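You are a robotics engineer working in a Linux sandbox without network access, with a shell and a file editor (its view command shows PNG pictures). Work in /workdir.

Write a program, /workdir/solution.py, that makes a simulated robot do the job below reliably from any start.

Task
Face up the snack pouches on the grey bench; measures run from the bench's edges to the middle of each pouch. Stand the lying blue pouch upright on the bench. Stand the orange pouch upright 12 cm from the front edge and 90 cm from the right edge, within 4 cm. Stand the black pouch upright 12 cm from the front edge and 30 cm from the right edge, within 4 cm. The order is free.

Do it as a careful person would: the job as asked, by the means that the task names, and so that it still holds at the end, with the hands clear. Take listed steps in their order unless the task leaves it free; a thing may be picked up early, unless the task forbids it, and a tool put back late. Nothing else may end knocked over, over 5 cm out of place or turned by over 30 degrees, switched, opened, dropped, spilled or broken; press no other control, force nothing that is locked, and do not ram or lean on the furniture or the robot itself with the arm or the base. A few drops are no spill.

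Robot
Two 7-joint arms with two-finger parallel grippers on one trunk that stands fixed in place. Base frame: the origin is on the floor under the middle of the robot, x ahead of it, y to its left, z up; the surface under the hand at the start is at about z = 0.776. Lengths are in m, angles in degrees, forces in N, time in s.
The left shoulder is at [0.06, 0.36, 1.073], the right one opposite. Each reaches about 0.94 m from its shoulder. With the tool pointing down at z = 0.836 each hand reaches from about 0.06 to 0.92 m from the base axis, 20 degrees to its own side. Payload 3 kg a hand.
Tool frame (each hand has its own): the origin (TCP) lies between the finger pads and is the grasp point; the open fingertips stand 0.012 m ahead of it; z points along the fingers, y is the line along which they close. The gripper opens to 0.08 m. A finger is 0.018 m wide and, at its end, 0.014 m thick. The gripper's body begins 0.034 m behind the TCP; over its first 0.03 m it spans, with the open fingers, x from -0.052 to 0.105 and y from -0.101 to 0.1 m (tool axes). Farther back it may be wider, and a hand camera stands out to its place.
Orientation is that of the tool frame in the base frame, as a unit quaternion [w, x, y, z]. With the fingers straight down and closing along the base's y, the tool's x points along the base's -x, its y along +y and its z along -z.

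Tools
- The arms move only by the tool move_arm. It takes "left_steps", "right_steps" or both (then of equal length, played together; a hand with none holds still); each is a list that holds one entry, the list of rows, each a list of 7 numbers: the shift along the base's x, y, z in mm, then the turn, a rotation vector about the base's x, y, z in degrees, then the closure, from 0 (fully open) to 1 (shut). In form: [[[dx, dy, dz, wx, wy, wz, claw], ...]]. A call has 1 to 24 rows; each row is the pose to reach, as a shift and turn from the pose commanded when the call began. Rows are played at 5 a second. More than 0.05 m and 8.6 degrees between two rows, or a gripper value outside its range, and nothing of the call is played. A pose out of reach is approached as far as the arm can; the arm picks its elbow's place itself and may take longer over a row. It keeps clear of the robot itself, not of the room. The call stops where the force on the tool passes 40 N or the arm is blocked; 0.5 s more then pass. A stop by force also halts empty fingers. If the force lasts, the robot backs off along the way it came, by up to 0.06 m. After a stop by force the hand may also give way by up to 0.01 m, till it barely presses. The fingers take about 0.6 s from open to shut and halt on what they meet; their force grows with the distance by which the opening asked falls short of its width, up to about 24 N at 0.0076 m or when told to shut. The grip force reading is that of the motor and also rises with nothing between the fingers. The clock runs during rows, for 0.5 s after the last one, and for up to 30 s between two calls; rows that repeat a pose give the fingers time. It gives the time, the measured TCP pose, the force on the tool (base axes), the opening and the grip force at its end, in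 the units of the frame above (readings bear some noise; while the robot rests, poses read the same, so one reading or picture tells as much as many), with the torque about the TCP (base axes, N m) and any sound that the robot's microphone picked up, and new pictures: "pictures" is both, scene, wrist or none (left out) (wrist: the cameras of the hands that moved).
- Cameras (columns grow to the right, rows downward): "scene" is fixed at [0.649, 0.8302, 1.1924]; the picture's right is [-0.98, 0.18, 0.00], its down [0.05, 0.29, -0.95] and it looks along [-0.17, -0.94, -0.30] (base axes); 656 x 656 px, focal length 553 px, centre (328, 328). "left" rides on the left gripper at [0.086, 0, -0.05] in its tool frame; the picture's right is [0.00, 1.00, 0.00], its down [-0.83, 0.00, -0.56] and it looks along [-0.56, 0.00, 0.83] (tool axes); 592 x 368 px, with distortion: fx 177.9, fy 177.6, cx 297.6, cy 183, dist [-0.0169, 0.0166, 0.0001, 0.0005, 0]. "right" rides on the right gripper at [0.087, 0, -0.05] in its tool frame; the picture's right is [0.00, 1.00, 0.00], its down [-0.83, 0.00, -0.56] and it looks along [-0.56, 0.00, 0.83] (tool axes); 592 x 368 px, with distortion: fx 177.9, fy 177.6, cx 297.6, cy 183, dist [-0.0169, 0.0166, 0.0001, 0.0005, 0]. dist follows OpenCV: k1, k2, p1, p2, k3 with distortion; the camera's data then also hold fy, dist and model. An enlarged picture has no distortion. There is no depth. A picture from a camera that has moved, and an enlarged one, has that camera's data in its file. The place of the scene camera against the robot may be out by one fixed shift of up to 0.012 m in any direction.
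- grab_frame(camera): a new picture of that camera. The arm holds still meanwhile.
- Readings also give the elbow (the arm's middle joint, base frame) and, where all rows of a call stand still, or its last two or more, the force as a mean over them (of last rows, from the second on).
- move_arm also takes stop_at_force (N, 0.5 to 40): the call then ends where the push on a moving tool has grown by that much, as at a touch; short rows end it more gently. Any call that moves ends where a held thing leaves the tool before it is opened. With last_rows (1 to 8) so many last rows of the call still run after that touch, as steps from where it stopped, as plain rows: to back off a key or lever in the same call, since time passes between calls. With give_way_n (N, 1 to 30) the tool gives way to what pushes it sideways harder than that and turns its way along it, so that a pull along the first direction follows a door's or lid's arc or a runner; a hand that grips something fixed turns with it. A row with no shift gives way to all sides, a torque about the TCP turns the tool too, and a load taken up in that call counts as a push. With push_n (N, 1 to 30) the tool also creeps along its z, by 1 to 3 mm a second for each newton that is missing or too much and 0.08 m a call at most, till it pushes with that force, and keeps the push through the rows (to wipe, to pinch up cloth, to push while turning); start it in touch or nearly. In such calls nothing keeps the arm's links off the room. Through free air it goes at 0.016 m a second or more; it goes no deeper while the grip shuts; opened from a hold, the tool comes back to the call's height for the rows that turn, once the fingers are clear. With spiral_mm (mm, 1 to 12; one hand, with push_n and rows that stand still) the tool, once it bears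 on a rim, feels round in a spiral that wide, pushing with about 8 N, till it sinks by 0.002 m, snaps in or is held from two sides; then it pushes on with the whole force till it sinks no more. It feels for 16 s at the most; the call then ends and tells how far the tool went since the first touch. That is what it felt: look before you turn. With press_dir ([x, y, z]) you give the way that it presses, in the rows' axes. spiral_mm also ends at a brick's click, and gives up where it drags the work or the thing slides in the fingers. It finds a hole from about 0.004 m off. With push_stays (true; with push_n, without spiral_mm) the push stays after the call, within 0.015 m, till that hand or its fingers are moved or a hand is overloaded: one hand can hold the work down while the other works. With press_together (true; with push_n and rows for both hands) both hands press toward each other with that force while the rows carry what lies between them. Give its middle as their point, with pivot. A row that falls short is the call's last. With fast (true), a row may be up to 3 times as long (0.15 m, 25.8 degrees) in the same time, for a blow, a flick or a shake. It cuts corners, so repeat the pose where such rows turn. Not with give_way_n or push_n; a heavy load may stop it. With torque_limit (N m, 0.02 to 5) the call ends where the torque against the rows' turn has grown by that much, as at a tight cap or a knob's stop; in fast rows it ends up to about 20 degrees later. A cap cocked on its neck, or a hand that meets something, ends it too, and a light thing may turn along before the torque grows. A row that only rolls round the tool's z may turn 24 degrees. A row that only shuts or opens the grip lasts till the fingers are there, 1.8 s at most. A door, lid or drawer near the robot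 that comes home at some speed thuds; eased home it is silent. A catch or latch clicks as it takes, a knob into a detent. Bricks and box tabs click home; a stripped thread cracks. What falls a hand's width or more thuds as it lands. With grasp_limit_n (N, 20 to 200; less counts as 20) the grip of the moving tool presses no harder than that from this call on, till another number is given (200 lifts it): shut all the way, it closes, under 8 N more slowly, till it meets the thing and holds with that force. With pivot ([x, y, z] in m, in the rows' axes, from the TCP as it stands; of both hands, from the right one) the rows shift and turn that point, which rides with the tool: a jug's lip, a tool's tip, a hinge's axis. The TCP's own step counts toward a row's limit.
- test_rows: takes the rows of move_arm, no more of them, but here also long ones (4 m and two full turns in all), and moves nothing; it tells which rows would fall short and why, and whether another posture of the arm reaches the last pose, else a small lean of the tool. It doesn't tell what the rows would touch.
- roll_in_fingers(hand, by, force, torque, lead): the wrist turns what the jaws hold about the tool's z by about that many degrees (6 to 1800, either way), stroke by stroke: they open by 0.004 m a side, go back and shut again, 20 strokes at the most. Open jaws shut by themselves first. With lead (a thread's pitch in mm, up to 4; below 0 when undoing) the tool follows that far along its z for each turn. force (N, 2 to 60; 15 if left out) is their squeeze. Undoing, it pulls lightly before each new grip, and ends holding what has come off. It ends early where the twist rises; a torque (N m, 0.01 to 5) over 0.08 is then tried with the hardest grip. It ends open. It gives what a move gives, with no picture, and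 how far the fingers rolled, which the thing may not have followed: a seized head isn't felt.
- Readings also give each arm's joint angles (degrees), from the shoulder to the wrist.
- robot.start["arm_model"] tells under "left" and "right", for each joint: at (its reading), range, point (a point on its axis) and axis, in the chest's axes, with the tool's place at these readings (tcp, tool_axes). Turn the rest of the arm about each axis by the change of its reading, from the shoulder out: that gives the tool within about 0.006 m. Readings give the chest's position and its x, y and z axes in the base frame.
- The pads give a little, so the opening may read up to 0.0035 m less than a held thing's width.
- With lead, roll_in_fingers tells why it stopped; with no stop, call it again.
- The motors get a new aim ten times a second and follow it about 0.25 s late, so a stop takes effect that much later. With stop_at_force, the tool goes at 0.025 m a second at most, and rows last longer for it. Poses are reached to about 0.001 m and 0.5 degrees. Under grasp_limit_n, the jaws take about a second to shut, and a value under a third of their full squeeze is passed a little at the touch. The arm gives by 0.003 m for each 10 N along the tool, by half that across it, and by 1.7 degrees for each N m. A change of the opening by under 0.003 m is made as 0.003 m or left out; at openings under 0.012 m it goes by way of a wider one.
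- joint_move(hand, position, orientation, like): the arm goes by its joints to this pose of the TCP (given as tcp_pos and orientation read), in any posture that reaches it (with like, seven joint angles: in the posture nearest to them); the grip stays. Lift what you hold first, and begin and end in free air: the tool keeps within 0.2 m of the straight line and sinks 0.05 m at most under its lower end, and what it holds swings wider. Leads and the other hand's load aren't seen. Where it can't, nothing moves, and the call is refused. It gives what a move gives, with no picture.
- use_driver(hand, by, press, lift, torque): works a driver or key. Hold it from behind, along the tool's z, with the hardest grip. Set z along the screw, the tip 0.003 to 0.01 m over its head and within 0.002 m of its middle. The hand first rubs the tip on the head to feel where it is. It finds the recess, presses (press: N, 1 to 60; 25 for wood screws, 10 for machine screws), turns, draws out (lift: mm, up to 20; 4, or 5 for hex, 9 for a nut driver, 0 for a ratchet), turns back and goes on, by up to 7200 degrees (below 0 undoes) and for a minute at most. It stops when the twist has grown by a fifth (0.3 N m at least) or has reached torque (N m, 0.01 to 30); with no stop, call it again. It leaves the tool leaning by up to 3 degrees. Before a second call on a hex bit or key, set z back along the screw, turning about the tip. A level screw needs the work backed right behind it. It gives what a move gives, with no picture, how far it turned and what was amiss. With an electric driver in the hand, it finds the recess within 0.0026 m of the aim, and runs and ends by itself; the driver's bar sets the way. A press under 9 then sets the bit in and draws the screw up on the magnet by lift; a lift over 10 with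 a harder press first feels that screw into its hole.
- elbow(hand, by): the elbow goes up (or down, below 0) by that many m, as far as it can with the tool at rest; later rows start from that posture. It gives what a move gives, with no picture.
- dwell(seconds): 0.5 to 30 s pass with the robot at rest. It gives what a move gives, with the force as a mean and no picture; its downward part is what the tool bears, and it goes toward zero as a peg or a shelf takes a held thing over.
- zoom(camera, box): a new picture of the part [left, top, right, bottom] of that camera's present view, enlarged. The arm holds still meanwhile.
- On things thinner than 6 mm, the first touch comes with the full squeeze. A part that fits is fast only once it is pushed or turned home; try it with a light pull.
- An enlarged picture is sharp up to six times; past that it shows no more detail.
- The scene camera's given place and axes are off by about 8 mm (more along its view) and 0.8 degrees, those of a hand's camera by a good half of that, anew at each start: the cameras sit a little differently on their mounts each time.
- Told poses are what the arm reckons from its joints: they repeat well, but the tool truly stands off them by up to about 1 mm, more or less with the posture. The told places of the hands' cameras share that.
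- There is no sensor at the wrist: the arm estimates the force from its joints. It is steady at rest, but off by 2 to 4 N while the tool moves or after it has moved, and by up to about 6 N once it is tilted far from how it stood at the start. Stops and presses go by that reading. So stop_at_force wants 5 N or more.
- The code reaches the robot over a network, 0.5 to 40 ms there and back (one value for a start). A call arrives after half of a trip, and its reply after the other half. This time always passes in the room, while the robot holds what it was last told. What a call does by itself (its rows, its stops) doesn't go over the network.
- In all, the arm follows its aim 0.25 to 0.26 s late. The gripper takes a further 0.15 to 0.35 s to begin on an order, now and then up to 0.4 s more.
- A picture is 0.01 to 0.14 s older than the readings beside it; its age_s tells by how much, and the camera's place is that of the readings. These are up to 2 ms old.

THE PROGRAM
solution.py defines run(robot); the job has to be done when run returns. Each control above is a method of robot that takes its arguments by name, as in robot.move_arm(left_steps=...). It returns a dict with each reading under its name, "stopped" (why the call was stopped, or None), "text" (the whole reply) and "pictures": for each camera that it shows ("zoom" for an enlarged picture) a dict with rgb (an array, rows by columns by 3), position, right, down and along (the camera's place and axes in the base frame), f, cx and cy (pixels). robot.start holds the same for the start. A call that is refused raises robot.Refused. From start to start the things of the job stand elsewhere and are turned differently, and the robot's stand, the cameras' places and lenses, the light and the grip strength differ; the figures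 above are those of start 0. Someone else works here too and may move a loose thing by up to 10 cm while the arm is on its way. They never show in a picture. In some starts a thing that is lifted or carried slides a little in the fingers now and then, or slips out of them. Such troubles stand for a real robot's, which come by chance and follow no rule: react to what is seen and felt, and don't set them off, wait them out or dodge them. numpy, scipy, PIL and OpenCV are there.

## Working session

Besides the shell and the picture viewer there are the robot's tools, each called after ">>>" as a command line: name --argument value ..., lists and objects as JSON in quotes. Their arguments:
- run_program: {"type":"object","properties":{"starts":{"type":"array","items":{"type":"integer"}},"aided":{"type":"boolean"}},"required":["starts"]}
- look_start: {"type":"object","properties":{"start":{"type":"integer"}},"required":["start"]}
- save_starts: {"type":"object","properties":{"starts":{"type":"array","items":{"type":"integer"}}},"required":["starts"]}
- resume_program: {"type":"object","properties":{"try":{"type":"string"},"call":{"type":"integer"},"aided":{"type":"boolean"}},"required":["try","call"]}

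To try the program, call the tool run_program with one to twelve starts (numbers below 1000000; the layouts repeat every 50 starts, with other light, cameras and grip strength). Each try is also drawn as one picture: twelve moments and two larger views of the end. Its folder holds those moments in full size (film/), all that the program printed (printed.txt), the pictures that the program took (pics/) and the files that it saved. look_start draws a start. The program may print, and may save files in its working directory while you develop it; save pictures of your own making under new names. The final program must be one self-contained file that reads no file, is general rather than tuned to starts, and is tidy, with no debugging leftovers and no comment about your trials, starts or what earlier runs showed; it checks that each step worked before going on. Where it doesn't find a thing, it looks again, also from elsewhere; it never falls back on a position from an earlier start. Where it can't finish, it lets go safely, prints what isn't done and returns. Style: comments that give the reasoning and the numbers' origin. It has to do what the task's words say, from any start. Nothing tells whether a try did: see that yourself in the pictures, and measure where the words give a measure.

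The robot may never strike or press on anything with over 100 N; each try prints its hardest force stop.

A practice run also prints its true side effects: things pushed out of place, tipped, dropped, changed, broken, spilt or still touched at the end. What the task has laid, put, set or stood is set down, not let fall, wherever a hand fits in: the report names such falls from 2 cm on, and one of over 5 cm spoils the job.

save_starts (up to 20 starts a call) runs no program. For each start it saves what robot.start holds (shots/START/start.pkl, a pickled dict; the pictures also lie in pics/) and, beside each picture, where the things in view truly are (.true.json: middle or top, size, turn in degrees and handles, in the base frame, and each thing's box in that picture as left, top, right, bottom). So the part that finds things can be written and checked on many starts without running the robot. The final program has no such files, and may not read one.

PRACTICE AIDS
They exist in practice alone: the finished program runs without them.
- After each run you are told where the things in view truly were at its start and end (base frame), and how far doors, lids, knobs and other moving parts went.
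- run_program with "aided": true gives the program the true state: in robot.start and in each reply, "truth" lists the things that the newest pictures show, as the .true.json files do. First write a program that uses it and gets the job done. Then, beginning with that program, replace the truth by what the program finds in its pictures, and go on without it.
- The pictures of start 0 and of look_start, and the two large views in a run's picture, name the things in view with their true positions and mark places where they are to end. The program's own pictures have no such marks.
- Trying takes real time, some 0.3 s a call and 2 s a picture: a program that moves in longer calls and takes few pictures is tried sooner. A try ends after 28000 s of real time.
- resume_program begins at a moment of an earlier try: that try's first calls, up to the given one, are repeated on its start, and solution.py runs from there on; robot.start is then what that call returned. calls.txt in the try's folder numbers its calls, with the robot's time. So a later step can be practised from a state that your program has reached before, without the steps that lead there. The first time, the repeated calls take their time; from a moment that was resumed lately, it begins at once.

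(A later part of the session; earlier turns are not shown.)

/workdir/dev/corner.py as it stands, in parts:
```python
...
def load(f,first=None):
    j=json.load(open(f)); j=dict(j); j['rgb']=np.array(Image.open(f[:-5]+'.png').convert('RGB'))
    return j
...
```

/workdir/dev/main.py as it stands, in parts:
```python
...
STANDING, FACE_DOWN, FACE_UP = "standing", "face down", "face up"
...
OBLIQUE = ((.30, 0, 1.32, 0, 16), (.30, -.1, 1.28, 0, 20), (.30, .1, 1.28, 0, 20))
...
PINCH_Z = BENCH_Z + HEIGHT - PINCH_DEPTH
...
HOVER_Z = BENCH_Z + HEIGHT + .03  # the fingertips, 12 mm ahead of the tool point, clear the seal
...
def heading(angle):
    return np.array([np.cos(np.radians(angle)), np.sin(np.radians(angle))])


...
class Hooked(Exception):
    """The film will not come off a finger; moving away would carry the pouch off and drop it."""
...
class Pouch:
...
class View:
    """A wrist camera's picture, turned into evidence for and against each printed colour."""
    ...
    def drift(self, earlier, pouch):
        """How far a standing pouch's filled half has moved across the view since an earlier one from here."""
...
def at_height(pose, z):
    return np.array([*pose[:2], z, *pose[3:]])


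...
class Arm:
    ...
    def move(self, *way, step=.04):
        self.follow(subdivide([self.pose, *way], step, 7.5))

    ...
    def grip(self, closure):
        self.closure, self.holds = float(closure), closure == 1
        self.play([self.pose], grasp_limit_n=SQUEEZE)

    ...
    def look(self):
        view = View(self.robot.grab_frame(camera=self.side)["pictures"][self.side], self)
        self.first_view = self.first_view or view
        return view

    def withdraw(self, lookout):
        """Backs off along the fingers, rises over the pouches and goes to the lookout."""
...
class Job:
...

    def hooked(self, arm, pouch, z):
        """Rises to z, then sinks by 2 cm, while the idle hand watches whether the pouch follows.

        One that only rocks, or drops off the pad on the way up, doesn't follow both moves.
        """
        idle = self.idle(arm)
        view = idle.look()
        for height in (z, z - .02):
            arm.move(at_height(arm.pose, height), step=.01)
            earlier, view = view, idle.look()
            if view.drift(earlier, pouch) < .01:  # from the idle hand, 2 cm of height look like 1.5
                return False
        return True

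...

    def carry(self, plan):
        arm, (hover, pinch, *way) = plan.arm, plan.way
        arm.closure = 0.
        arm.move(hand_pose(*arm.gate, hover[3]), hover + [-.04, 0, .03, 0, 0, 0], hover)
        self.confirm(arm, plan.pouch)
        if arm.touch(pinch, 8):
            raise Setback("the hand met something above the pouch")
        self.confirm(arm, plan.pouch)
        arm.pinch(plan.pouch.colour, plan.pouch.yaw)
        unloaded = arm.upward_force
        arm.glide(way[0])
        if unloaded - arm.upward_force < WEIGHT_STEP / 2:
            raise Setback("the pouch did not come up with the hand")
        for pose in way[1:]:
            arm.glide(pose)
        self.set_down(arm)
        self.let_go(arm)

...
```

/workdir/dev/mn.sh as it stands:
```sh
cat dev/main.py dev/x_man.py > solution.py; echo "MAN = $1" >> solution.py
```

```bash
cd /workdir; cp dev/main.py dev/main_v6_midedit.py; python3 - <<'EOF'
s=open('dev/main.py').read()
a=s.index("    def hooked(self"); b=s.index("    def carry(self")
new='''    def hooked(self, arm, pouch):
        """Moves the raised hand 5 cm along the bench, while the idle hand watches whether the pouch follows."""
        idle = self.idle(arm)
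        before = idle.look()
        arm.move(arm.pose - [0, .05 * arm.sign, 0, 0, 0, 0], step=.01)
        return idle.look().drift(before, pouch) > .015  # seen from there, a hooked pouch moves by 3 cm or more

    def let_go(self, arm):
        """Opens and rises off the seal, making sure that the film has not stayed hooked on a pad."""
        pose = arm.pose
        pouch, arm.load = replace(arm.load, xy=pose[:2], yaw=arm.load.yaw + pose[3]), None
        clear, slack = max(pose[2] + .045, HOVER_Z), at_height(pose, PINCH_Z - .004)
        across = np.array([*heading(pouch.yaw), 0, 0, 0, 0])
        # Opening wide mostly sheds the film; a finger that takes the seal along by 3 cm doesn't tip the pouch.
        arm.grip(.8)
        arm.grip(.25)
        for pull in (.02, -.02, .03, -.03, 0):
            arm.move(at_height(arm.pose, clear), step=.01)
            if not self.hooked(arm, pouch):
                arm.closure = .25
                return
            # The fingers narrow, which brings the hanging pouch back over its place, and put it down.
            arm.closure = .75
            arm.move(at_height(pose, clear), step=.005)
            # Rising to one side of the pouch then strips the film off the pad. It may be on either
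            # finger, and no pull is so long that the other one, 4 cm from the middle, would push the pouch.
            arm.closure = 0.
            arm.move(slack, slack + pull * across, step=.01)
        raise Hooked(f"the {pouch.colour} pouch stands, but stays hooked on the {arm.side} hand")

'''
s=s[:a]+new+s[b:]
open('dev/main.py','w').write(s)
EOF
awk 'length>120' dev/main.py; python3 -m pyflakes dev/main.py 2>&1 | head; cat dev/mn.sh dev/st.sh dev/ev.sh; grep -n "" runs/028_start108/calls.txt | sed -n 112,126p
```

```text
python3.13: No module named pyflakes
cat dev/main.py dev/x_man.py > solution.py; echo "MAN = $1" >> solution.py
cat dev/main.py dev/x_rel.py > solution.py; echo "STRATEGY = $1" >> solution.py
# usage: ev.sh DIR name-to-keep
k=${2:-none}
python3 - "$1" "$k" <<'P'
import sys,re
for l in open(sys.argv[1]+'/events.txt'):
    l=l.rstrip()
    if 'reaches' in l or '> next_plan' in l: continue
    t=re.findall(r'((?:aloo|ratl|pudi) \[[^\]]*\] top [\d.]+)',l)
    l=re.sub(r'(?:aloo|ratl|pudi) \[[^\]]*\] top [\d.]+( \| )?','',l)
    if len(sys.argv)<4: l=re.sub(r' q \[[^]]*\]','',l)
    l=re.sub(r'(-?\d+)\.\d+, (-?\d+)\.\d+, (-?\d+)\.\d+\] F',r'\1,\2,\3] F',l).replace('np.float64','').replace(', ',',')
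    print(re.sub(r' +',' ',l)[:170],*[x[5:].replace(', ',',') for x in t if x.startswith(sys.argv[2])])
P
112:112 192.5 s move_arm
113:113 193.2 s move_arm
114:114 193.9 s move_arm
115:115 194.6 s move_arm
116:116 195.3 s move_arm
117:117 196.0 s move_arm
118:118 196.8 s move_arm
119:119 197.9 s move_arm
120:120 199.2 s move_arm
121:121 199.2 s grab_frame
122:122 201.2 s move_arm
123:123 201.2 s grab_frame
124:124 204.4 s move_arm
125:125 204.4 s grab_frame
126:126 206.8 s move_arm
```

```bash
cd /workdir; python3 - <<'EOF'
s=open('dev/main.py').read()
old="""        arm.move(arm.pose - [0, .05 * arm.sign, 0, 0, 0, 0], step=.01)
"""
new="""        (_, gate_y), _ = arm.gate  # toward the gate there is reach to spare and no rack
        arm.move(arm.pose + [0, np.copysign(.05, gate_y - arm.position[1]), 0, 0, 0, 0], step=.01)
"""
assert old in s
s=s.replace(old,new)
open('dev/main.py','w').write(s)
EOF
cat > dev/x_let.py <<'EOF'


def run(robot):
    job = Job(robot)
    arm = min(job.arms, key=lambda a: a.position[2]); arm.closure = 1.
    pose = arm.pose
    near = min((x for x in robot.grab_frame(camera=job.idle(arm).side)['truth'] if 'pouch' in x['name']), key=lambda x: np.hypot(*(np.array(x['centre'][:2]) - pose[:2])))
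    arm.load = Pouch({'aloo': 'blue', 'pudi': 'black', 'ratl': 'orange'}[near['name'][:4]], STANDING, np.zeros(2), 180 - pose[3])
    real = Job.hooked; n = [0]; drift = View.drift; last = [0]
    def dr(self, *a):
        last[0] = drift(self, *a); return last[0]
    View.drift = dr
    def hk(self, arm, pouch):
        r = real(self, arm, pouch); n[0] += 1
        t = [x for x in robot.grab_frame(camera=job.idle(arm).side)['truth'] if x['name'] == near['name']][0]
        print('test', n[0], r, round(last[0], 3), np.round((arm.pose[:3] - pose[:3]) * 1000), np.round((np.array(t['centre'][:2]) - pose[:2]) * 1000), t['centre'][2])
        return r or n[0] <= FALSE_ALARMS
    Job.hooked = hk
    try: job.let_go(arm)
    except Hooked as e: print(e); return
    arm.withdraw(OBLIQUE[0]); print(arm.opening)
EOF
cat dev/main.py dev/x_let.py > solution.py; echo "FALSE_ALARMS = 4" >> solution.py
```

```text
(no output)
```

>>> resume_program --try "028_start108" --call 118 --aided true

```text
start 108: the program ran to its end; ended at 246 s after 37 calls; force stops 0; side effects: none; picture: runs/047_start108/film.png
truly, at the start (base frame, m): aloo sev pouch middle [0.549, 0.03, 0.814], turned -90.0 degrees; filling bench top [0.75, 0.31, 0.776], turned -90.0 degrees; ratlami sev pouch middle [0.725, 0.265, 0.917], turned 172.0 degrees; pudina mix pouch middle [0.708, -0.386, 0.917], turned 161.0 degrees; lid middle [0.675, 0.515, 0.835], turned -88.0 degrees; food box middle [0.675, 0.515, 0.806], turned -88.0 degrees; vanilla round pack middle [0.47, 0.6, 0.798], turned -90.0 degrees
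truly, at the end (base frame, m): aloo sev pouch middle [0.597, 0.056, 0.916]; filling bench top [0.75, 0.31, 0.776], turned -90.0 degrees; ratlami sev pouch middle [0.469, 0.372, 0.917]; pudina mix pouch middle [0.409, -0.224, 0.917]
truly, parts that move: scanner clear key slides from 0 (shut) to 3 (open) mm: -0 at the start, -0 to -0 on the way, -0 at the end; print key slides from 0 (shut) to 3 (open) mm: -0 at the start, -0 to -0 on the way, -0 at the end
test 1 False 0.012 [  0. -50.  45.] [-57.  12.] 0.917
test 2 False 0.0 [-20. -50.  45.] [-58.  12.] 0.917
test 3 False 0.0 [ 20. -50.  45.] [-58.  12.] 0.917
test 4 False 0.0 [-29. -49.  45.] [-59.  12.] 0.917
test 5 False 0.0 [ 30. -50.  45.] [-58.  12.] 0.917
0.0601
```

>>> resume_program --try "022_start25" --call 97 --aided true

```text
start 25: the program ran to its end; ended at 209 s after 37 calls; force stops 0; side effects: none; picture: runs/048_start25/film.png
truly, at the start (base frame, m): aloo sev pouch middle [0.599, 0.03, 0.814], turned -90.0 degrees; filling bench top [0.8, 0.31, 0.776], turned -90.0 degrees; ratlami sev pouch middle [0.681, 0.208, 0.917], turned -11.0 degrees; pudina mix pouch middle [0.778, -0.276, 0.917], turned -38.0 degrees; lid middle [0.725, 0.515, 0.835], turned -88.0 degrees; vanilla round pack middle [0.52, 0.6, 0.798], turned -90.0 degrees; food box middle [0.725, 0.515, 0.806], turned -88.0 degrees
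truly, at the end (base frame, m): aloo sev pouch middle [0.648, 0.033, 0.913]; filling bench top [0.8, 0.31, 0.776], turned -90.0 degrees; ratlami sev pouch middle [0.516, 0.374, 0.917]; pudina mix pouch middle [0.778, -0.276, 0.917], turned -38.0 degrees
test 1 False 0.0 [  0. -50.  45.] [-9. -1.] 0.916
test 2 False 0.0 [-20. -50.  45.] [-9. -1.] 0.916
test 3 False 0.0 [ 21. -49.  45.] [-10.  -1.] 0.914
test 4 False 0.004 [-30. -49.  45.] [-11.  -1.] 0.914
test 5 False 0.0 [ 30. -51.  44.] [-12.  -1.] 0.913
0.0601
```

```bash
cd /workdir; cat dev/main.py dev/x_let.py > solution.py; echo "FALSE_ALARMS = 0" >> solution.py; sed -n 88,98p runs/021_start24/calls.txt; sed -n 68,76p runs/039_start74/calls.txt
```

```text
88 156.2 s move_arm
89 156.9 s move_arm
90 157.7 s move_arm
91 158.4 s move_arm
92 159.1 s move_arm
93 159.8 s move_arm
94 160.5 s move_arm
95 161.6 s move_arm
96 163.1 s move_arm
97 163.1 s grab_frame
98 165.3 s move_arm
68 91.9 s move_arm
69 91.9 s grab_frame
70 92.3 s grab_frame
71 94.9 s move_arm
72 96.0 s move_arm
73 98.1 s move_arm
74 99.4 s move_arm
75 99.4 s grab_frame
76 101.6 s move_arm
```

>>> resume_program --try "021_start24" --call 94 --aided true

```text
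start 24: the program ran to its end; ended at 171 s after 9 calls; force stops 0; side effects: none; picture: runs/049_start24/film.png
truly, at the start (base frame, m): aloo sev pouch middle [0.549, -0.02, 0.814], turned -90.0 degrees; filling bench top [0.75, 0.26, 0.776], turned -90.0 degrees; ratlami sev pouch middle [0.704, 0.23, 0.917], turned -163.0 degrees; pudina mix pouch middle [0.731, -0.317, 0.917], turned 69.0 degrees; lid middle [0.675, 0.465, 0.835], turned -88.0 degrees; food box middle [0.675, 0.465, 0.806], turned -88.0 degrees; vanilla round pack middle [0.47, 0.55, 0.798], turned -90.0 degrees
truly, at the end (base frame, m): aloo sev pouch middle [0.606, 0.028, 0.916]; filling bench top [0.75, 0.26, 0.776], turned -90.0 degrees; ratlami sev pouch middle [0.474, 0.317, 0.917]; pudina mix pouch middle [0.416, -0.273, 0.917]
truly, parts that move: scanner clear key slides from 0 (shut) to 3 (open) mm: -0 at the start, -0 to -0 on the way, -0 at the end; print key slides from 0 (shut) to 3 (open) mm: -0 at the start, -0 to -0 on the way, -0 at the end
test 1 False 0.004 [-1. 50. 45.] [-58.   8.] 0.917
0.0596
```

>>> resume_program --try "039_start74" --call 72 --aided true

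```text
start 74: the program ran to its end; ended at 111 s after 9 calls; force stops 0; side effects: none; picture: runs/050_start74/film.png
truly, at the start (base frame, m): aloo sev pouch middle [0.549, -0.02, 0.814], turned -90.0 degrees; filling bench top [0.75, 0.26, 0.776], turned -90.0 degrees; ratlami sev pouch middle [0.704, 0.23, 0.917], turned -163.0 degrees; pudina mix pouch middle [0.731, -0.317, 0.917], turned 69.0 degrees; lid middle [0.675, 0.465, 0.835], turned -88.0 degrees; food box middle [0.675, 0.465, 0.806], turned -88.0 degrees; vanilla round pack middle [0.47, 0.55, 0.798], turned -90.0 degrees
truly, at the end (base frame, m): aloo sev pouch middle [0.549, -0.02, 0.814], turned -90.0 degrees; filling bench top [0.75, 0.26, 0.776], turned -90.0 degrees; ratlami sev pouch middle [0.704, 0.23, 0.917], turned -163.0 degrees; pudina mix pouch middle [0.472, -0.281, 0.916]
test 1 False 0.0 [-0. 50. 63.] [-26.   4.] 0.916
0.0602
```

```bash
cd /workdir; cp dev/main.py dev/main_v6.py; cat dev/main.py dev/debug.py > solution.py
```

```text
(no output)
```

>>> run_program --starts '[101,103,104,106,107,110,111,112,113,114,115,116]' --aided true

```text
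start 101: the program ran to its end; ended at 158 s after 101 calls; force stops 0; side effects: none; picture: runs/051_start101/film.png
truly, at the start (base frame, m): aloo sev pouch middle [0.649, 0.03, 0.814], turned -90.0 degrees; filling bench top [0.85, 0.31, 0.776], turned -90.0 degrees; ratlami sev pouch middle [0.754, 0.221, 0.917], turned -20.0 degrees; pudina mix pouch middle [0.815, -0.437, 0.917], turned -47.0 degrees; lid middle [0.775, 0.515, 0.835], turned -88.0 degrees; food box middle [0.775, 0.515, 0.806], turned -88.0 degrees; vanilla round pack middle [0.57, 0.6, 0.798], turned -90.0 degrees
truly, at the end (base frame, m): aloo sev pouch middle [0.697, 0.065, 0.916]; filling bench top [0.85, 0.31, 0.776], turned -90.0 degrees; ratlami sev pouch middle [0.571, 0.367, 0.917]; pudina mix pouch middle [0.568, -0.222, 0.917]
truly, parts that move: scanner clear key slides from 0 (shut) to 3 (open) mm: -0 at the start, -0 to -0 on the way, -0 at the end
Done: the orange pouch is standing, 11.7 cm from the front edge and 89.7 cm from the right edge.
Done: the blue pouch is standing, 24.7 cm from the front edge and 59.5 cm from the right edge.
Done: the black pouch is standing, 12.8 cm from the front edge and 30.7 cm from the right edge.

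start 103: the program ran to its end; ended at 164 s after 99 calls; force stops 0; side effects: none; picture: runs/051_start103/film.png
truly, at the start (base frame, m): aloo sev pouch middle [0.649, 0.03, 0.814], turned -90.0 degrees; ratlami sev pouch middle [0.788, 0.256, 0.917], turned -55.0 degrees; pudina mix pouch middle [0.828, -0.233, 0.917], turned -131.0 degrees; vanilla round pack middle [0.57, 0.6, 0.798], turned -90.0 degrees; lid middle [0.775, 0.515, 0.835], turned -88.0 degrees; food box middle [0.775, 0.515, 0.806], turned -88.0 degrees
truly, at the end (base frame, m): aloo sev pouch middle [0.697, 0.064, 0.916]; filling bench top [0.85, 0.31, 0.776], turned -90.0 degrees; ratlami sev pouch middle [0.569, 0.359, 0.917]; pudina mix pouch middle [0.567, -0.241, 0.917]
truly, parts that move: print key slides from 0 (shut) to 3 (open) mm: -0 at the start, -0 to -0 on the way, -0 at the end
Done: the orange pouch is standing, 11.9 cm from the front edge and 89.1 cm from the right edge.
Done: the blue pouch is standing, 24.9 cm from the front edge and 59.7 cm from the right edge.
Done: the black pouch is standing, 11.9 cm from the front edge and 29.4 cm from the right edge.

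start 104: the program ran to its end; ended at 172 s after 100 calls; force stops 0; side effects: none; picture: runs/051_start104/film.png
truly, at the start (base frame, m): aloo sev pouch middle [0.549, 0.03, 0.814], turned -90.0 degrees; filling bench top [0.75, 0.31, 0.776], turned -90.0 degrees; ratlami sev pouch middle [0.707, 0.305, 0.917], turned -170.0 degrees; pudina mix pouch middle [0.727, -0.357, 0.917], turned 53.0 degrees; lid middle [0.675, 0.515, 0.835], turned -88.0 degrees; food box middle [0.675, 0.515, 0.806], turned -88.0 degrees
truly, at the end (base frame, m): aloo sev pouch middle [0.603, 0.045, 0.916]; filling bench top [0.75, 0.31, 0.776], turned -90.0 degrees; ratlami sev pouch middle [0.466, 0.361, 0.917]; pudina mix pouch middle [0.461, -0.233, 0.917]
truly, parts that move: print key slides from 0 (shut) to 3 (open) mm: -0 at the start, -0 to -0 on the way, -0 at the end; label printer switch slides from 0 (shut) to 12 (open) mm: 12 at the start, 12 to 12 on the way, 12 at the end
Done: the orange pouch is standing, 11.9 cm from the front edge and 89.3 cm from the right edge.
Done: the blue pouch is standing, 25.3 cm from the front edge and 57.7 cm from the right edge.
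Done: the black pouch is standing, 11.3 cm from the front edge and 30.3 cm from the right edge.

start 106: the program ran to its end; ended at 186 s after 111 calls; force stops 0; side effects: none; picture: runs/051_start106/film.png
truly, at the start (base frame, m): aloo sev pouch middle [0.599, 0.03, 0.814], turned -90.0 degrees; filling bench top [0.8, 0.31, 0.776], turned -90.0 degrees; ratlami sev pouch middle [0.755, 0.234, 0.917], turned -149.0 degrees; pudina mix pouch middle [0.781, -0.369, 0.917], turned 144.0 degrees; lid middle [0.725, 0.515, 0.835], turned -88.0 degrees
truly, at the end (base frame, m): aloo sev pouch middle [0.648, 0.076, 0.916]; filling bench top [0.8, 0.31, 0.776], turned -90.0 degrees; ratlami sev pouch middle [0.519, 0.374, 0.917]; pudina mix pouch middle [0.514, -0.238, 0.917]
truly, parts that move: print key slides from 0 (shut) to 3 (open) mm: -0 at the start, -0 to -0 on the way, -0 at the end
Looking again: the blue pouch is not where it lay
Done: the orange pouch is standing, 13.0 cm from the front edge and 91.2 cm from the right edge.
Done: the blue pouch is standing, 25.9 cm from the front edge and 61.3 cm from the right edge.
Done: the black pouch is standing, 12.3 cm from the front edge and 29.9 cm from the right edge.

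start 107: the program ran to its end; ended at 194 s after 127 calls; force stops 0; side effects: none; picture: runs/051_start107/film.png
truly, at the start (base frame, m): aloo sev pouch middle [0.649, 0.03, 0.814], turned -90.0 degrees; filling bench top [0.85, 0.31, 0.776], turned -90.0 degrees; ratlami sev pouch middle [0.713, 0.32, 0.917], turned 162.0 degrees; pudina mix pouch middle [0.826, -0.38, 0.917], turned 44.0 degrees
truly, at the end (base frame, m): aloo sev pouch middle [0.702, 0.042, 0.916]; filling bench top [0.85, 0.31, 0.776], turned -90.0 degrees; ratlami sev pouch middle [0.569, 0.363, 0.917]; pudina mix pouch middle [0.567, -0.246, 0.917]
truly, parts that move: print key slides from 0 (shut) to 3 (open) mm: -0 at the start, -0 to -0 on the way, -0 at the end
Done: the orange pouch is standing, 11.3 cm from the front edge and 90.0 cm from the right edge.
Done: the blue pouch is standing, 25.7 cm from the front edge and 58.5 cm from the right edge.
Done: the black pouch is standing, 12.6 cm from the front edge and 29.4 cm from the right edge.

start 110: the program ran to its end; ended at 203 s after 124 calls; force stops 0; side effects: none; picture: runs/051_start110/film.png
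truly, at the start (base frame, m): aloo sev pouch middle [0.599, 0.08, 0.814], turned -90.0 degrees; ratlami sev pouch middle [0.77, 0.36, 0.917], turned -62.0 degrees; pudina mix pouch middle [0.776, -0.321, 0.917], turned -65.0 degrees
truly, at the end (base frame, m): aloo sev pouch middle [0.646, 0.113, 0.916]; filling bench top [0.8, 0.36, 0.776], turned -90.0 degrees; ratlami sev pouch middle [0.521, 0.405, 0.917]; pudina mix pouch middle [0.515, -0.184, 0.917]
truly, parts that move: scanner clear key slides from 0 (shut) to 3 (open) mm: -0 at the start, -0 to -0 on the way, -0 at the end; print key slides from 0 (shut) to 3 (open) mm: -0 at the start, -0 to -0 on the way, -0 at the end; label printer lid turns from 0 (shut) to 105 (open) degrees: -0 at the start, -0 to -0 on the way, -0 at the end
Done: the orange pouch is standing, 12.4 cm from the front edge and 88.3 cm from the right edge.
Done: the blue pouch is standing, 24.9 cm from the front edge and 59.3 cm from the right edge.
Done: the black pouch is standing, 12.1 cm from the front edge and 29.6 cm from the right edge.

start 111: the program ran to its end; ended at 204 s after 132 calls; force stops 0; side effects: none; picture: runs/051_start111/film.png
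truly, at the start (base frame, m): aloo sev pouch middle [0.649, 0.08, 0.814], turned -90.0 degrees; filling bench top [0.85, 0.36, 0.776], turned -90.0 degrees; ratlami sev pouch middle [0.713, 0.393, 0.917], turned 169.0 degrees; pudina mix pouch middle [0.836, -0.302, 0.917], turned 25.0 degrees; lid middle [0.775, 0.565, 0.835], turned -88.0 degrees
truly, at the end (base frame, m): aloo sev pouch middle [0.709, 0.068, 0.916]; filling bench top [0.85, 0.36, 0.776], turned -90.0 degrees; ratlami sev pouch middle [0.568, 0.41, 0.917]; pudina mix pouch middle [0.564, -0.196, 0.917]
truly, parts that move: print key slides from 0 (shut) to 3 (open) mm: -0 at the start, -0 to -0 on the way, -0 at the end
Done: the orange pouch is standing, 11.9 cm from the front edge and 89.1 cm from the right edge.
Done: the blue pouch is standing, 26.3 cm from the front edge and 55.0 cm from the right edge.
Done: the black pouch is standing, 11.6 cm from the front edge and 28.5 cm from the right edge.

start 112: the program ran to its end; ended at 218 s after 129 calls; force stops 0; side effects: none; picture: runs/051_start112/film.png
truly, at the start (base frame, m): aloo sev pouch middle [0.549, 0.08, 0.814], turned -90.0 degrees; ratlami sev pouch middle [0.682, 0.306, 0.917], turned 88.0 degrees; pudina mix pouch middle [0.72, -0.399, 0.917], turned 100.0 degrees; lid middle [0.675, 0.565, 0.835], turned -88.0 degrees; food box middle [0.675, 0.565, 0.806], turned -88.0 degrees; vanilla round pack middle [0.47, 0.65, 0.798], turned -90.0 degrees
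truly, at the end (base frame, m): aloo sev pouch middle [0.607, 0.091, 0.916]; filling bench top [0.75, 0.36, 0.776], turned -90.0 degrees; ratlami sev pouch middle [0.466, 0.403, 0.917]; pudina mix pouch middle [0.457, -0.205, 0.917]
truly, parts that move: print key slides from 0 (shut) to 3 (open) mm: -0 at the start, -0 to -0 on the way, -0 at the end
Done: the orange pouch is standing, 12.8 cm from the front edge and 89.4 cm from the right edge.
Done: the blue pouch is standing, 26.5 cm from the front edge and 57.9 cm from the right edge.
Done: the black pouch is standing, 11.3 cm from the front edge and 28.2 cm from the right edge.

start 113: the program ran to its end; ended at 166 s after 97 calls; force stops 0; side effects: none; picture: runs/051_start113/film.png
truly, at the start (base frame, m): aloo sev pouch middle [0.599, 0.03, 0.814], turned -90.0 degrees; ratlami sev pouch middle [0.742, 0.29, 0.917], turned -130.0 degrees; pudina mix pouch middle [0.763, -0.235, 0.917], turned 155.0 degrees
truly, at the end (base frame, m): aloo sev pouch middle [0.653, 0.056, 0.916]; filling bench top [0.8, 0.31, 0.776], turned -90.0 degrees; ratlami sev pouch middle [0.515, 0.362, 0.917]; pudina mix pouch middle [0.51, -0.238, 0.917]
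truly, parts that move: scanner clear key slides from 0 (shut) to 3 (open) mm: -0 at the start, -0 to -0 on the way, -0 at the end; print key slides from 0 (shut) to 3 (open) mm: -0 at the start, -0 to -0 on the way, -0 at the end
Done: the orange pouch is standing, 11.9 cm from the front edge and 89.8 cm from the right edge.
Done: the blue pouch is standing, 25.7 cm from the front edge and 59.3 cm from the right edge.
Done: the black pouch is standing, 11.5 cm from the front edge and 29.9 cm from the right edge.

start 114: the program ran to its end; ended at 206 s after 133 calls; force stops 0; side effects: none; picture: runs/051_start114/film.png
truly, at the start (base frame, m): aloo sev pouch middle [0.599, -0.02, 0.814], turned -90.0 degrees; filling bench top [0.8, 0.26, 0.776], turned -90.0 degrees; ratlami sev pouch middle [0.672, 0.233, 0.917], turned -175.0 degrees; pudina mix pouch middle [0.788, -0.298, 0.917], turned 36.0 degrees; lid middle [0.725, 0.465, 0.835], turned -88.0 degrees; food box middle [0.725, 0.465, 0.806], turned -88.0 degrees; vanilla round pack middle [0.52, 0.55, 0.798], turned -90.0 degrees
truly, at the end (base frame, m): aloo sev pouch middle [0.647, 0.011, 0.916]; filling bench top [0.8, 0.26, 0.776], turned -90.0 degrees; ratlami sev pouch middle [0.519, 0.316, 0.917]; pudina mix pouch middle [0.514, -0.284, 0.917]
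truly, parts that move: print key slides from 0 (shut) to 3 (open) mm: -0 at the start, -0 to -0 on the way, -0 at the end
Done: the orange pouch is standing, 12.7 cm from the front edge and 89.8 cm from the right edge.
Done: the blue pouch is standing, 25.5 cm from the front edge and 59.3 cm from the right edge.
Done: the black pouch is standing, 12.5 cm from the front edge and 29.7 cm from the right edge.

start 115: the program ran to its end; ended at 168 s after 101 calls; force stops 0; side effects: none; picture: runs/051_start115/film.png
truly, at the start (base frame, m): aloo sev pouch middle [0.599, 0.03, 0.814], turned -90.0 degrees; ratlami sev pouch middle [0.779, 0.302, 0.917], turned -158.0 degrees; pudina mix pouch middle [0.765, -0.23, 0.917], turned 86.0 degrees; lid middle [0.725, 0.515, 0.835], turned -88.0 degrees; vanilla round pack middle [0.52, 0.6, 0.798], turned -90.0 degrees; food box middle [0.725, 0.515, 0.806], turned -88.0 degrees
truly, at the end (base frame, m): aloo sev pouch middle [0.653, 0.061, 0.916]; filling bench top [0.8, 0.31, 0.776], turned -90.0 degrees; ratlami sev pouch middle [0.524, 0.368, 0.917]; pudina mix pouch middle [0.514, -0.231, 0.917]
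truly, parts that move: print key slides from 0 (shut) to 3 (open) mm: -0 at the start, -0 to -0 on the way, -0 at the end; label printer lid turns from 0 (shut) to 105 (open) degrees: -0 at the start, -0 to -0 on the way, -0 at the end
Done: the orange pouch is standing, 12.2 cm from the front edge and 90.0 cm from the right edge.
Done: the blue pouch is standing, 25.7 cm from the front edge and 59.3 cm from the right edge.
Done: the black pouch is standing, 12.1 cm from the front edge and 29.9 cm from the right edge.

start 116: the program ran to its end; ended at 167 s after 98 calls; force stops 0; side effects: none; picture: runs/051_start116/film.png
truly, at the start (base frame, m): aloo sev pouch middle [0.649, 0.03, 0.814], turned -90.0 degrees; ratlami sev pouch middle [0.795, 0.316, 0.917], turned 134.0 degrees; pudina mix pouch middle [0.812, -0.374, 0.917], turned 60.0 degrees; lid middle [0.775, 0.515, 0.835], turned -88.0 degrees; food box middle [0.775, 0.515, 0.806], turned -88.0 degrees; vanilla round pack middle [0.57, 0.6, 0.798], turned -90.0 degrees
truly, at the end (base frame, m): aloo sev pouch middle [0.705, 0.063, 0.916]; filling bench top [0.85, 0.31, 0.776], turned -90.0 degrees; ratlami sev pouch middle [0.569, 0.361, 0.917]; pudina mix pouch middle [0.566, -0.231, 0.917]
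truly, parts that move: print key slides from 0 (shut) to 3 (open) mm: -0 at the start, -0 to -0 on the way, -0 at the end; label printer lid turns from 0 (shut) to 105 (open) degrees: -0 at the start, -0 to -0 on the way, -0 at the end
Done: the orange pouch is standing, 11.9 cm from the front edge and 89.5 cm from the right edge.
Done: the blue pouch is standing, 25.7 cm from the front edge and 59.7 cm from the right edge.
Done: the black pouch is standing, 12.1 cm from the front edge and 30.3 cm from the right edge.
```

```bash
cd /workdir; for d in runs/051_*; do echo -n "$d: "; awk '/> let_go/{f=1} /> survey/{f=0} f&&/< drift/{printf "%s ",$4}' $d/events.txt; echo; done; bash dev/ev.sh runs/051_start106 aloo | grep -n -B22 -A12 SETBACK | cut -c1-220
```

```text
runs/051_start101: 0.0 0.0 0.0 
runs/051_start103: 0.0 0.0 0.0 
runs/051_start104: 0.0 0.0 0.0 
runs/051_start106: 0.0 0.0 0.0 
runs/051_start107: 0.0 0.0 0.0 0.0 
runs/051_start110: 0.0 0.0 0.0 0.0 
runs/051_start111: 0.0 0.0 0.0 0.0 
runs/051_start112: 0.0 0.0 0.0 0.0 
runs/051_start113: 0.0 0.0 0.0 
runs/051_start114: 0.0 0.0 0.0 0.0 
runs/051_start115: 0.0 0.0 0.0 
runs/051_start116: 0.0 0.0 0.0 
50- 58.4 look 7 right  [0.599,0.03,0.814] top 0.852
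51- 60.2 l [0.519,0.315,1.098,-90,-0,0] F [-1.0,-0.2,1.2] w 0.0603 0.1  [0.599,0.03,0.814] top 0.852
52- 60.2 look 8 right  [0.599,0.03,0.814] top 0.852
53- 60.2 > drift
54- 60.2 < drift 0.0
55- 60.2 > survey
56- 65.3 l [0.3,0.24,1.319,0,-0,-16] F [0.0,-1.0,0.5] w 0.0603 0.0  [0.599,0.03,0.814] top 0.852
57- 65.3 look 9 left  [0.599,0.03,0.814] top 0.852
58- 65.3 look 10 right  [0.599,0.03,0.814] top 0.852
59- 65.3 find orange standing [0.528,0.377] 179 b 0 fit 0.59 sc 0.071
60- 65.3 find blue face down [0.598,0.031] -180 b 0 fit 0.67 sc 0.107
61- 65.3 find black standing [0.787,-0.371] 50 b 0.012 fit 0.61 sc 0.029
62- 65.3 < next_plan ('right','blue',(inf),(-0.95),[0.638,0.031,0.852,90.0,-8.0,-0.0],[0.661,0.065,1.119,90.0,-10.0,0.0])
63- 65.3 > stand_up
64- 75.7 r [0.538,0.031,1.14,89,-7,-0] F [0.1,-0.8,0.3] w 0.056 0.0  [0.599,0.03,0.814] top 0.852
65- 77.6 r [0.538,0.03,0.922,90,-8,-0] F [0.1,-0.9,0.7] w 0.056 0.2  [0.591,0.028,0.814] top 0.852
66- 77.6 look 11 right  [0.589,0.027,0.814] top 0.852
67- 77.6 find blue face down [0.593,0.027] 179 b 0 fit 0.89 sc 0.759
68- 79.7 r [0.634,0.026,0.877,88,-7,-0] F [0.5,-0.2,1.0] w 0.056 0.1  [0.535,0.01,0.814] top 0.852
69- 81.6 r [0.634,0.026,0.856,88,-7,-0] F [-0.2,0.7,2.6] w 0.0559 0.0 stopped in row 3 (right hand): the force on the tool changed by as much as was asked; the  [0.534,0.01,0.8] top 0.848
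70- 81.6 look 12 right  [0.534,0.01,0.8] top 0.848
71- 81.6 find None
72: 81.6 SETBACK stand_up the blue pouch is not where it lay
73- 81.6 > recover
74- 83.0 r [0.634,0.026,0.857,88,-7,-0] F [2.2,1.2,2.6] w 0.0594 0.0  [0.533,0.01,0.8] top 0.849
75- 83.0 > survey
76- 88.3 r [0.376,-0.245,1.28,33,-0,-9] F [1.5,-0.4,0.6] w 0.06 0.1  [0.533,0.01,0.8] top 0.848
77- 89.9 r [0.3,-0.24,1.32,-0,-0,-16] F [0.5,-1.2,-0.4] w 0.06 0.1  [0.533,0.01,0.8] top 0.848
78- 89.9 look 13 left  [0.533,0.01,0.8] top 0.848
79- 89.9 look 14 right  [0.533,0.01,0.8] top 0.848
80- 89.9 find orange standing [0.528,0.377] -180 b 0 fit 0.58 sc 0.071
81- 89.9 find blue face down [0.532,0.013] -180 b 0 fit 0.63 sc 0.113
82- 89.9 find black standing [0.79,-0.373] 50 b 0.012 fit 0.66 sc 0.030
83- 89.9 < next_plan ('right','blue',(inf),(-1.04),[0.572,0.013,0.852,90.0,-8.0,-0.0],[0.661,0.065,1.119,90.0,-10.0,0.0])
84- 89.9 > stand_up
```

```bash
cd /workdir; cp dev/main.py solution.py; python3 - <<'EOF'
import ast,re
s=open('solution.py').read(); t=ast.parse(s)
names={n.id for n in ast.walk(t) if isinstance(n,ast.Name) and isinstance(n.ctx,ast.Load)}|{n.attr for n in ast.walk(t) if isinstance(n,ast.Attribute)}
defs=[n.name for n in ast.walk(t) if isinstance(n,(ast.FunctionDef,ast.ClassDef))]
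for n in t.body:
    if isinstance(n,ast.Assign):
        defs+= [x.id for tg in n.targets for x in ast.walk(tg) if isinstance(x,ast.Name)]
    if isinstance(n,(ast.Import,ast.ImportFrom)): defs+=[a.asname or a.name for a in n.names]
print('unused',[d for d in defs if d not in names])
print('undefined caps',[n for n in names if n.isupper() and n not in defs])
print(re.findall(r'truth|open\(|pickle',s))
EOF
md5sum solution.py
```

```text
unused ['run', '__init__', '__init__', '__init__']
undefined caps ['INTER_NEAREST', 'T', 'INTER_LINEAR']
[]
6d103194778be620253fd8c4ca50873b  solution.py
```

>>> run_program --starts '[30,31,32,33,34,35,36,37,38,39]'

```text
start 30: the program ran to its end; ended at 322 s after 213 calls; force stops 0; side effects: none; picture: runs/052_start30/film.png
truly, at the start (base frame, m): aloo sev pouch middle [0.599, 0.03, 0.814], turned -90.0 degrees; filling bench top [0.8, 0.31, 0.776], turned -90.0 degrees; ratlami sev pouch middle [0.799, 0.252, 0.917], turned -162.0 degrees; pudina mix pouch middle [0.775, -0.435, 0.917], turned 24.0 degrees; lid middle [0.725, 0.515, 0.835], turned -88.0 degrees; food box middle [0.725, 0.515, 0.806], turned -88.0 degrees; vanilla round pack middle [0.52, 0.6, 0.798], turned -90.0 degrees
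truly, at the end (base frame, m): aloo sev pouch middle [0.655, 0.076, 0.916]; filling bench top [0.8, 0.31, 0.776], turned -90.0 degrees; ratlami sev pouch middle [0.52, 0.381, 0.917]; pudina mix pouch middle [0.516, -0.238, 0.917]
truly, parts that move: print key slides from 0 (shut) to 3 (open) mm: -0 at the start, -0 to -0 on the way, -0 at the end
Done: the orange pouch is standing, 11.7 cm from the front edge and 90.2 cm from the right edge.
Done: the blue pouch is standing, 25.5 cm from the front edge and 59.9 cm from the right edge.
Done: the black pouch is standing, 11.9 cm from the front edge and 29.1 cm from the right edge.

start 31: the program ran to its end; ended at 213 s after 128 calls; force stops 0; side effects: none; picture: runs/052_start31/film.png
truly, at the start (base frame, m): aloo sev pouch middle [0.599, 0.03, 0.814], turned -90.0 degrees; filling bench top [0.8, 0.31, 0.776], turned -90.0 degrees; ratlami sev pouch middle [0.7, 0.283, 0.917], turned -101.0 degrees; pudina mix pouch middle [0.763, -0.236, 0.917], turned 81.0 degrees; lid middle [0.725, 0.515, 0.835], turned -88.0 degrees; food box middle [0.725, 0.515, 0.806], turned -88.0 degrees; vanilla round pack middle [0.52, 0.6, 0.798], turned -90.0 degrees; sponge middle [0.695, 0.72, 0.792]
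truly, at the end (base frame, m): aloo sev pouch middle [0.649, 0.053, 0.916]; filling bench top [0.8, 0.31, 0.776], turned -90.0 degrees; ratlami sev pouch middle [0.521, 0.358, 0.917]; pudina mix pouch middle [0.511, -0.25, 0.917]
truly, parts that move: print key slides from 0 (shut) to 3 (open) mm: -0 at the start, -0 to -0 on the way, -0 at the end
Done: the orange pouch is standing, 11.9 cm from the front edge and 89.5 cm from the right edge.
Done: the blue pouch is standing, 24.3 cm from the front edge and 59.3 cm from the right edge.
Done: the black pouch is standing, 11.3 cm from the front edge and 29.0 cm from the right edge.

start 32: the program ran to its end; ended at 272 s after 186 calls; force stops 0; side effects: none; picture: runs/052_start32/film.png
truly, at the start (base frame, m): aloo sev pouch middle [0.599, 0.03, 0.814], turned -90.0 degrees; filling bench top [0.8, 0.31, 0.776], turned -90.0 degrees; ratlami sev pouch middle [0.796, 0.232, 0.917], turned 3.0 degrees; pudina mix pouch middle [0.777, -0.373, 0.917], turned 4.0 degrees; lid middle [0.725, 0.515, 0.835], turned -88.0 degrees; vanilla round pack middle [0.52, 0.6, 0.798], turned -90.0 degrees; food box middle [0.725, 0.515, 0.806], turned -88.0 degrees
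truly, at the end (base frame, m): aloo sev pouch middle [0.609, 0.052, 0.916]; filling bench top [0.8, 0.31, 0.776], turned -90.0 degrees; ratlami sev pouch middle [0.521, 0.357, 0.917]; pudina mix pouch middle [0.514, -0.243, 0.917]
truly, parts that move: print key slides from 0 (shut) to 3 (open) mm: -0 at the start, -0 to -0 on the way, -0 at the end
Done: the orange pouch is standing, 11.9 cm from the front edge and 88.3 cm from the right edge.
Done: the blue pouch is standing, 21.0 cm from the front edge and 58.1 cm from the right edge.
Done: the black pouch is standing, 11.5 cm from the front edge and 28.2 cm from the right edge.

start 33: the program ran to its end; ended at 159 s after 97 calls; force stops 0; side effects: none; picture: runs/052_start33/film.png
truly, at the start (base frame, m): aloo sev pouch middle [0.599, 0.03, 0.814], turned -90.0 degrees; filling bench top [0.8, 0.31, 0.776], turned -90.0 degrees; ratlami sev pouch middle [0.788, 0.331, 0.917], turned 1.0 degrees; pudina mix pouch middle [0.77, -0.361, 0.917], turned -154.0 degrees; lid middle [0.725, 0.515, 0.835], turned -88.0 degrees
truly, at the end (base frame, m): aloo sev pouch middle [0.652, 0.056, 0.916]; filling bench top [0.8, 0.31, 0.776], turned -90.0 degrees; ratlami sev pouch middle [0.522, 0.363, 0.917]; pudina mix pouch middle [0.515, -0.232, 0.917]
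truly, parts that move: scanner clear key slides from 0 (shut) to 3 (open) mm: -0 at the start, -0 to -0 on the way, -0 at the end; print key slides from 0 (shut) to 3 (open) mm: -0 at the start, -0 to -0 on the way, -0 at the end; label printer lid turns from 0 (shut) to 105 (open) degrees: -0 at the start, -0 to -0 on the way, -0 at the end; label printer switch slides from 0 (shut) to 12 (open) mm: 12 at the start, 12 to 12 on the way, 12 at the end
Done: the orange pouch is standing, 12.3 cm from the front edge and 90.0 cm from the right edge.
Done: the blue pouch is standing, 26.0 cm from the front edge and 59.5 cm from the right edge.
Done: the black pouch is standing, 12.3 cm from the front edge and 30.9 cm from the right edge.

start 34: the program ran to its end; ended at 232 s after 150 calls; force stops 0; side effects: none; picture: runs/052_start34/film.png
truly, at the start (base frame, m): aloo sev pouch middle [0.599, -0.02, 0.814], turned -90.0 degrees; filling bench top [0.8, 0.26, 0.776], turned -90.0 degrees; ratlami sev pouch middle [0.669, 0.211, 0.917], turned -178.0 degrees; pudina mix pouch middle [0.782, -0.283, 0.917], turned -125.0 degrees; lid middle [0.725, 0.465, 0.835], turned -88.0 degrees; food box middle [0.725, 0.465, 0.806], turned -88.0 degrees; vanilla round pack middle [0.52, 0.55, 0.798], turned -90.0 degrees
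truly, at the end (base frame, m): aloo sev pouch middle [0.652, 0.014, 0.916]; filling bench top [0.8, 0.26, 0.776], turned -90.0 degrees; ratlami sev pouch middle [0.52, 0.321, 0.917]; pudina mix pouch middle [0.514, -0.299, 0.917]
truly, parts that move: print key slides from 0 (shut) to 3 (open) mm: -0 at the start, -0 to -0 on the way, -0 at the end
Looking again: the blue pouch is not where it lay
Done: the orange pouch is standing, 12.0 cm from the front edge and 91.4 cm from the right edge.
Done: the blue pouch is standing, 25.3 cm from the front edge and 60.9 cm from the right edge.
Done: the black pouch is standing, 12.1 cm from the front edge and 29.6 cm from the right edge.

start 35: the program ran to its end; ended at 165 s after 100 calls; force stops 0; side effects: none; picture: runs/052_start35/film.png
truly, at the start (base frame, m): aloo sev pouch middle [0.649, 0.03, 0.814], turned -90.0 degrees; filling bench top [0.85, 0.31, 0.776], turned -90.0 degrees; ratlami sev pouch middle [0.739, 0.312, 0.917], turned 156.0 degrees; pudina mix pouch middle [0.834, -0.294, 0.917], turned -160.0 degrees; lid middle [0.775, 0.515, 0.835], turned -88.0 degrees; food box middle [0.775, 0.515, 0.806], turned -88.0 degrees; vanilla round pack middle [0.57, 0.6, 0.798], turned -90.0 degrees
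truly, at the end (base frame, m): aloo sev pouch middle [0.704, 0.054, 0.916]; filling bench top [0.85, 0.31, 0.776], turned -90.0 degrees; ratlami sev pouch middle [0.574, 0.369, 0.917]; pudina mix pouch middle [0.562, -0.241, 0.917]
truly, parts that move: print key slides from 0 (shut) to 3 (open) mm: -0 at the start, -0 to -0 on the way, -0 at the end
Done: the orange pouch is standing, 12.8 cm from the front edge and 90.6 cm from the right edge.
Done: the blue pouch is standing, 26.3 cm from the front edge and 59.5 cm from the right edge.
Done: the black pouch is standing, 11.9 cm from the front edge and 29.9 cm from the right edge.

start 36: the program ran to its end; ended at 168 s after 104 calls; force stops 0; side effects: none; picture: runs/052_start36/film.png
truly, at the start (base frame, m): aloo sev pouch middle [0.649, 0.03, 0.814], turned -90.0 degrees; filling bench top [0.85, 0.31, 0.776], turned -90.0 degrees; ratlami sev pouch middle [0.717, 0.269, 0.917], turned -161.0 degrees; pudina mix pouch middle [0.812, -0.431, 0.917], turned -127.0 degrees
truly, at the end (base frame, m): aloo sev pouch middle [0.708, 0.046, 0.916]; filling bench top [0.85, 0.31, 0.776], turned -90.0 degrees; ratlami sev pouch middle [0.575, 0.367, 0.917]; pudina mix pouch middle [0.565, -0.23, 0.917]
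truly, parts that move: print key slides from 0 (shut) to 3 (open) mm: -0 at the start, -0 to -0 on the way, -0 at the end
Done: the orange pouch is standing, 12.3 cm from the front edge and 89.9 cm from the right edge.
Done: the blue pouch is standing, 26.5 cm from the front edge and 57.6 cm from the right edge.
Done: the black pouch is standing, 13.0 cm from the front edge and 29.8 cm from the right edge.

start 37: the program ran to its end; ended at 205 s after 125 calls; force stops 1, the hardest at 40 N; side effects: none; picture: runs/052_start37/film.png
truly, at the start (base frame, m): aloo sev pouch middle [0.549, -0.02, 0.814], turned -90.0 degrees; filling bench top [0.75, 0.26, 0.776], turned -90.0 degrees; ratlami sev pouch middle [0.739, 0.247, 0.917], turned 24.0 degrees; pudina mix pouch middle [0.728, -0.285, 0.917], turned 177.0 degrees; lid middle [0.675, 0.465, 0.835], turned -88.0 degrees
truly, at the end (base frame, m): aloo sev pouch middle [0.601, 0.025, 0.916]; filling bench top [0.75, 0.26, 0.776], turned -90.0 degrees; ratlami sev pouch middle [0.467, 0.311, 0.917]; pudina mix pouch middle [0.463, -0.283, 0.917]
truly, parts that move: print key slides from 0 (shut) to 3 (open) mm: -0 at the start, -0 to -0 on the way, -0 at the end; label printer switch slides from 0 (shut) to 12 (open) mm: 12 at the start, 12 to 12 on the way, 12 at the end; label printer lid turns from 0 (shut) to 105 (open) degrees: -0 at the start, -0 to -0 on the way, -0 at the end
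Done: the orange pouch is standing, 12.4 cm from the front edge and 90.0 cm from the right edge.
Done: the blue pouch is standing, 26.1 cm from the front edge and 61.0 cm from the right edge.
Done: the black pouch is standing, 12.4 cm from the front edge and 29.8 cm from the right edge.

start 38: the program ran to its end; ended at 164 s after 95 calls; force stops 0; side effects: none; picture: runs/052_start38/film.png
truly, at the start (base frame, m): aloo sev pouch middle [0.549, -0.02, 0.814], turned -90.0 degrees; filling bench top [0.75, 0.26, 0.776], turned -90.0 degrees; ratlami sev pouch middle [0.615, 0.18, 0.917], turned -173.0 degrees; pudina mix pouch middle [0.736, -0.405, 0.917], turned 125.0 degrees; lid middle [0.675, 0.465, 0.835], turned -88.0 degrees
truly, at the end (base frame, m): aloo sev pouch middle [0.609, 0.005, 0.916]; filling bench top [0.75, 0.26, 0.776], turned -90.0 degrees; ratlami sev pouch middle [0.47, 0.303, 0.917]; pudina mix pouch middle [0.465, -0.276, 0.917]
Done: the orange pouch is standing, 12.6 cm from the front edge and 89.0 cm from the right edge.
Done: the blue pouch is standing, 26.1 cm from the front edge and 59.3 cm from the right edge.
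Done: the black pouch is standing, 11.6 cm from the front edge and 31.3 cm from the right edge.

start 39: the program ran to its end; ended at 206 s after 131 calls; force stops 0; side effects: none; picture: runs/052_start39/film.png
truly, at the start (base frame, m): aloo sev pouch middle [0.649, 0.08, 0.814], turned -90.0 degrees; filling bench top [0.85, 0.36, 0.776], turned -90.0 degrees; ratlami sev pouch middle [0.769, 0.279, 0.917], turned -22.0 degrees; pudina mix pouch middle [0.823, -0.148, 0.917], turned 97.0 degrees; lid middle [0.775, 0.565, 0.835], turned -88.0 degrees; vanilla round pack middle [0.57, 0.65, 0.798], turned -90.0 degrees; food box middle [0.775, 0.565, 0.806], turned -88.0 degrees
truly, at the end (base frame, m): aloo sev pouch middle [0.703, 0.076, 0.916]; filling bench top [0.85, 0.36, 0.776], turned -90.0 degrees; ratlami sev pouch middle [0.571, 0.412, 0.917]; pudina mix pouch middle [0.564, -0.193, 0.917]
Done: the orange pouch is standing, 11.8 cm from the front edge and 89.3 cm from the right edge.
Done: the blue pouch is standing, 25.3 cm from the front edge and 55.6 cm from the right edge.
Done: the black pouch is standing, 11.9 cm from the front edge and 28.8 cm from the right edge.
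```

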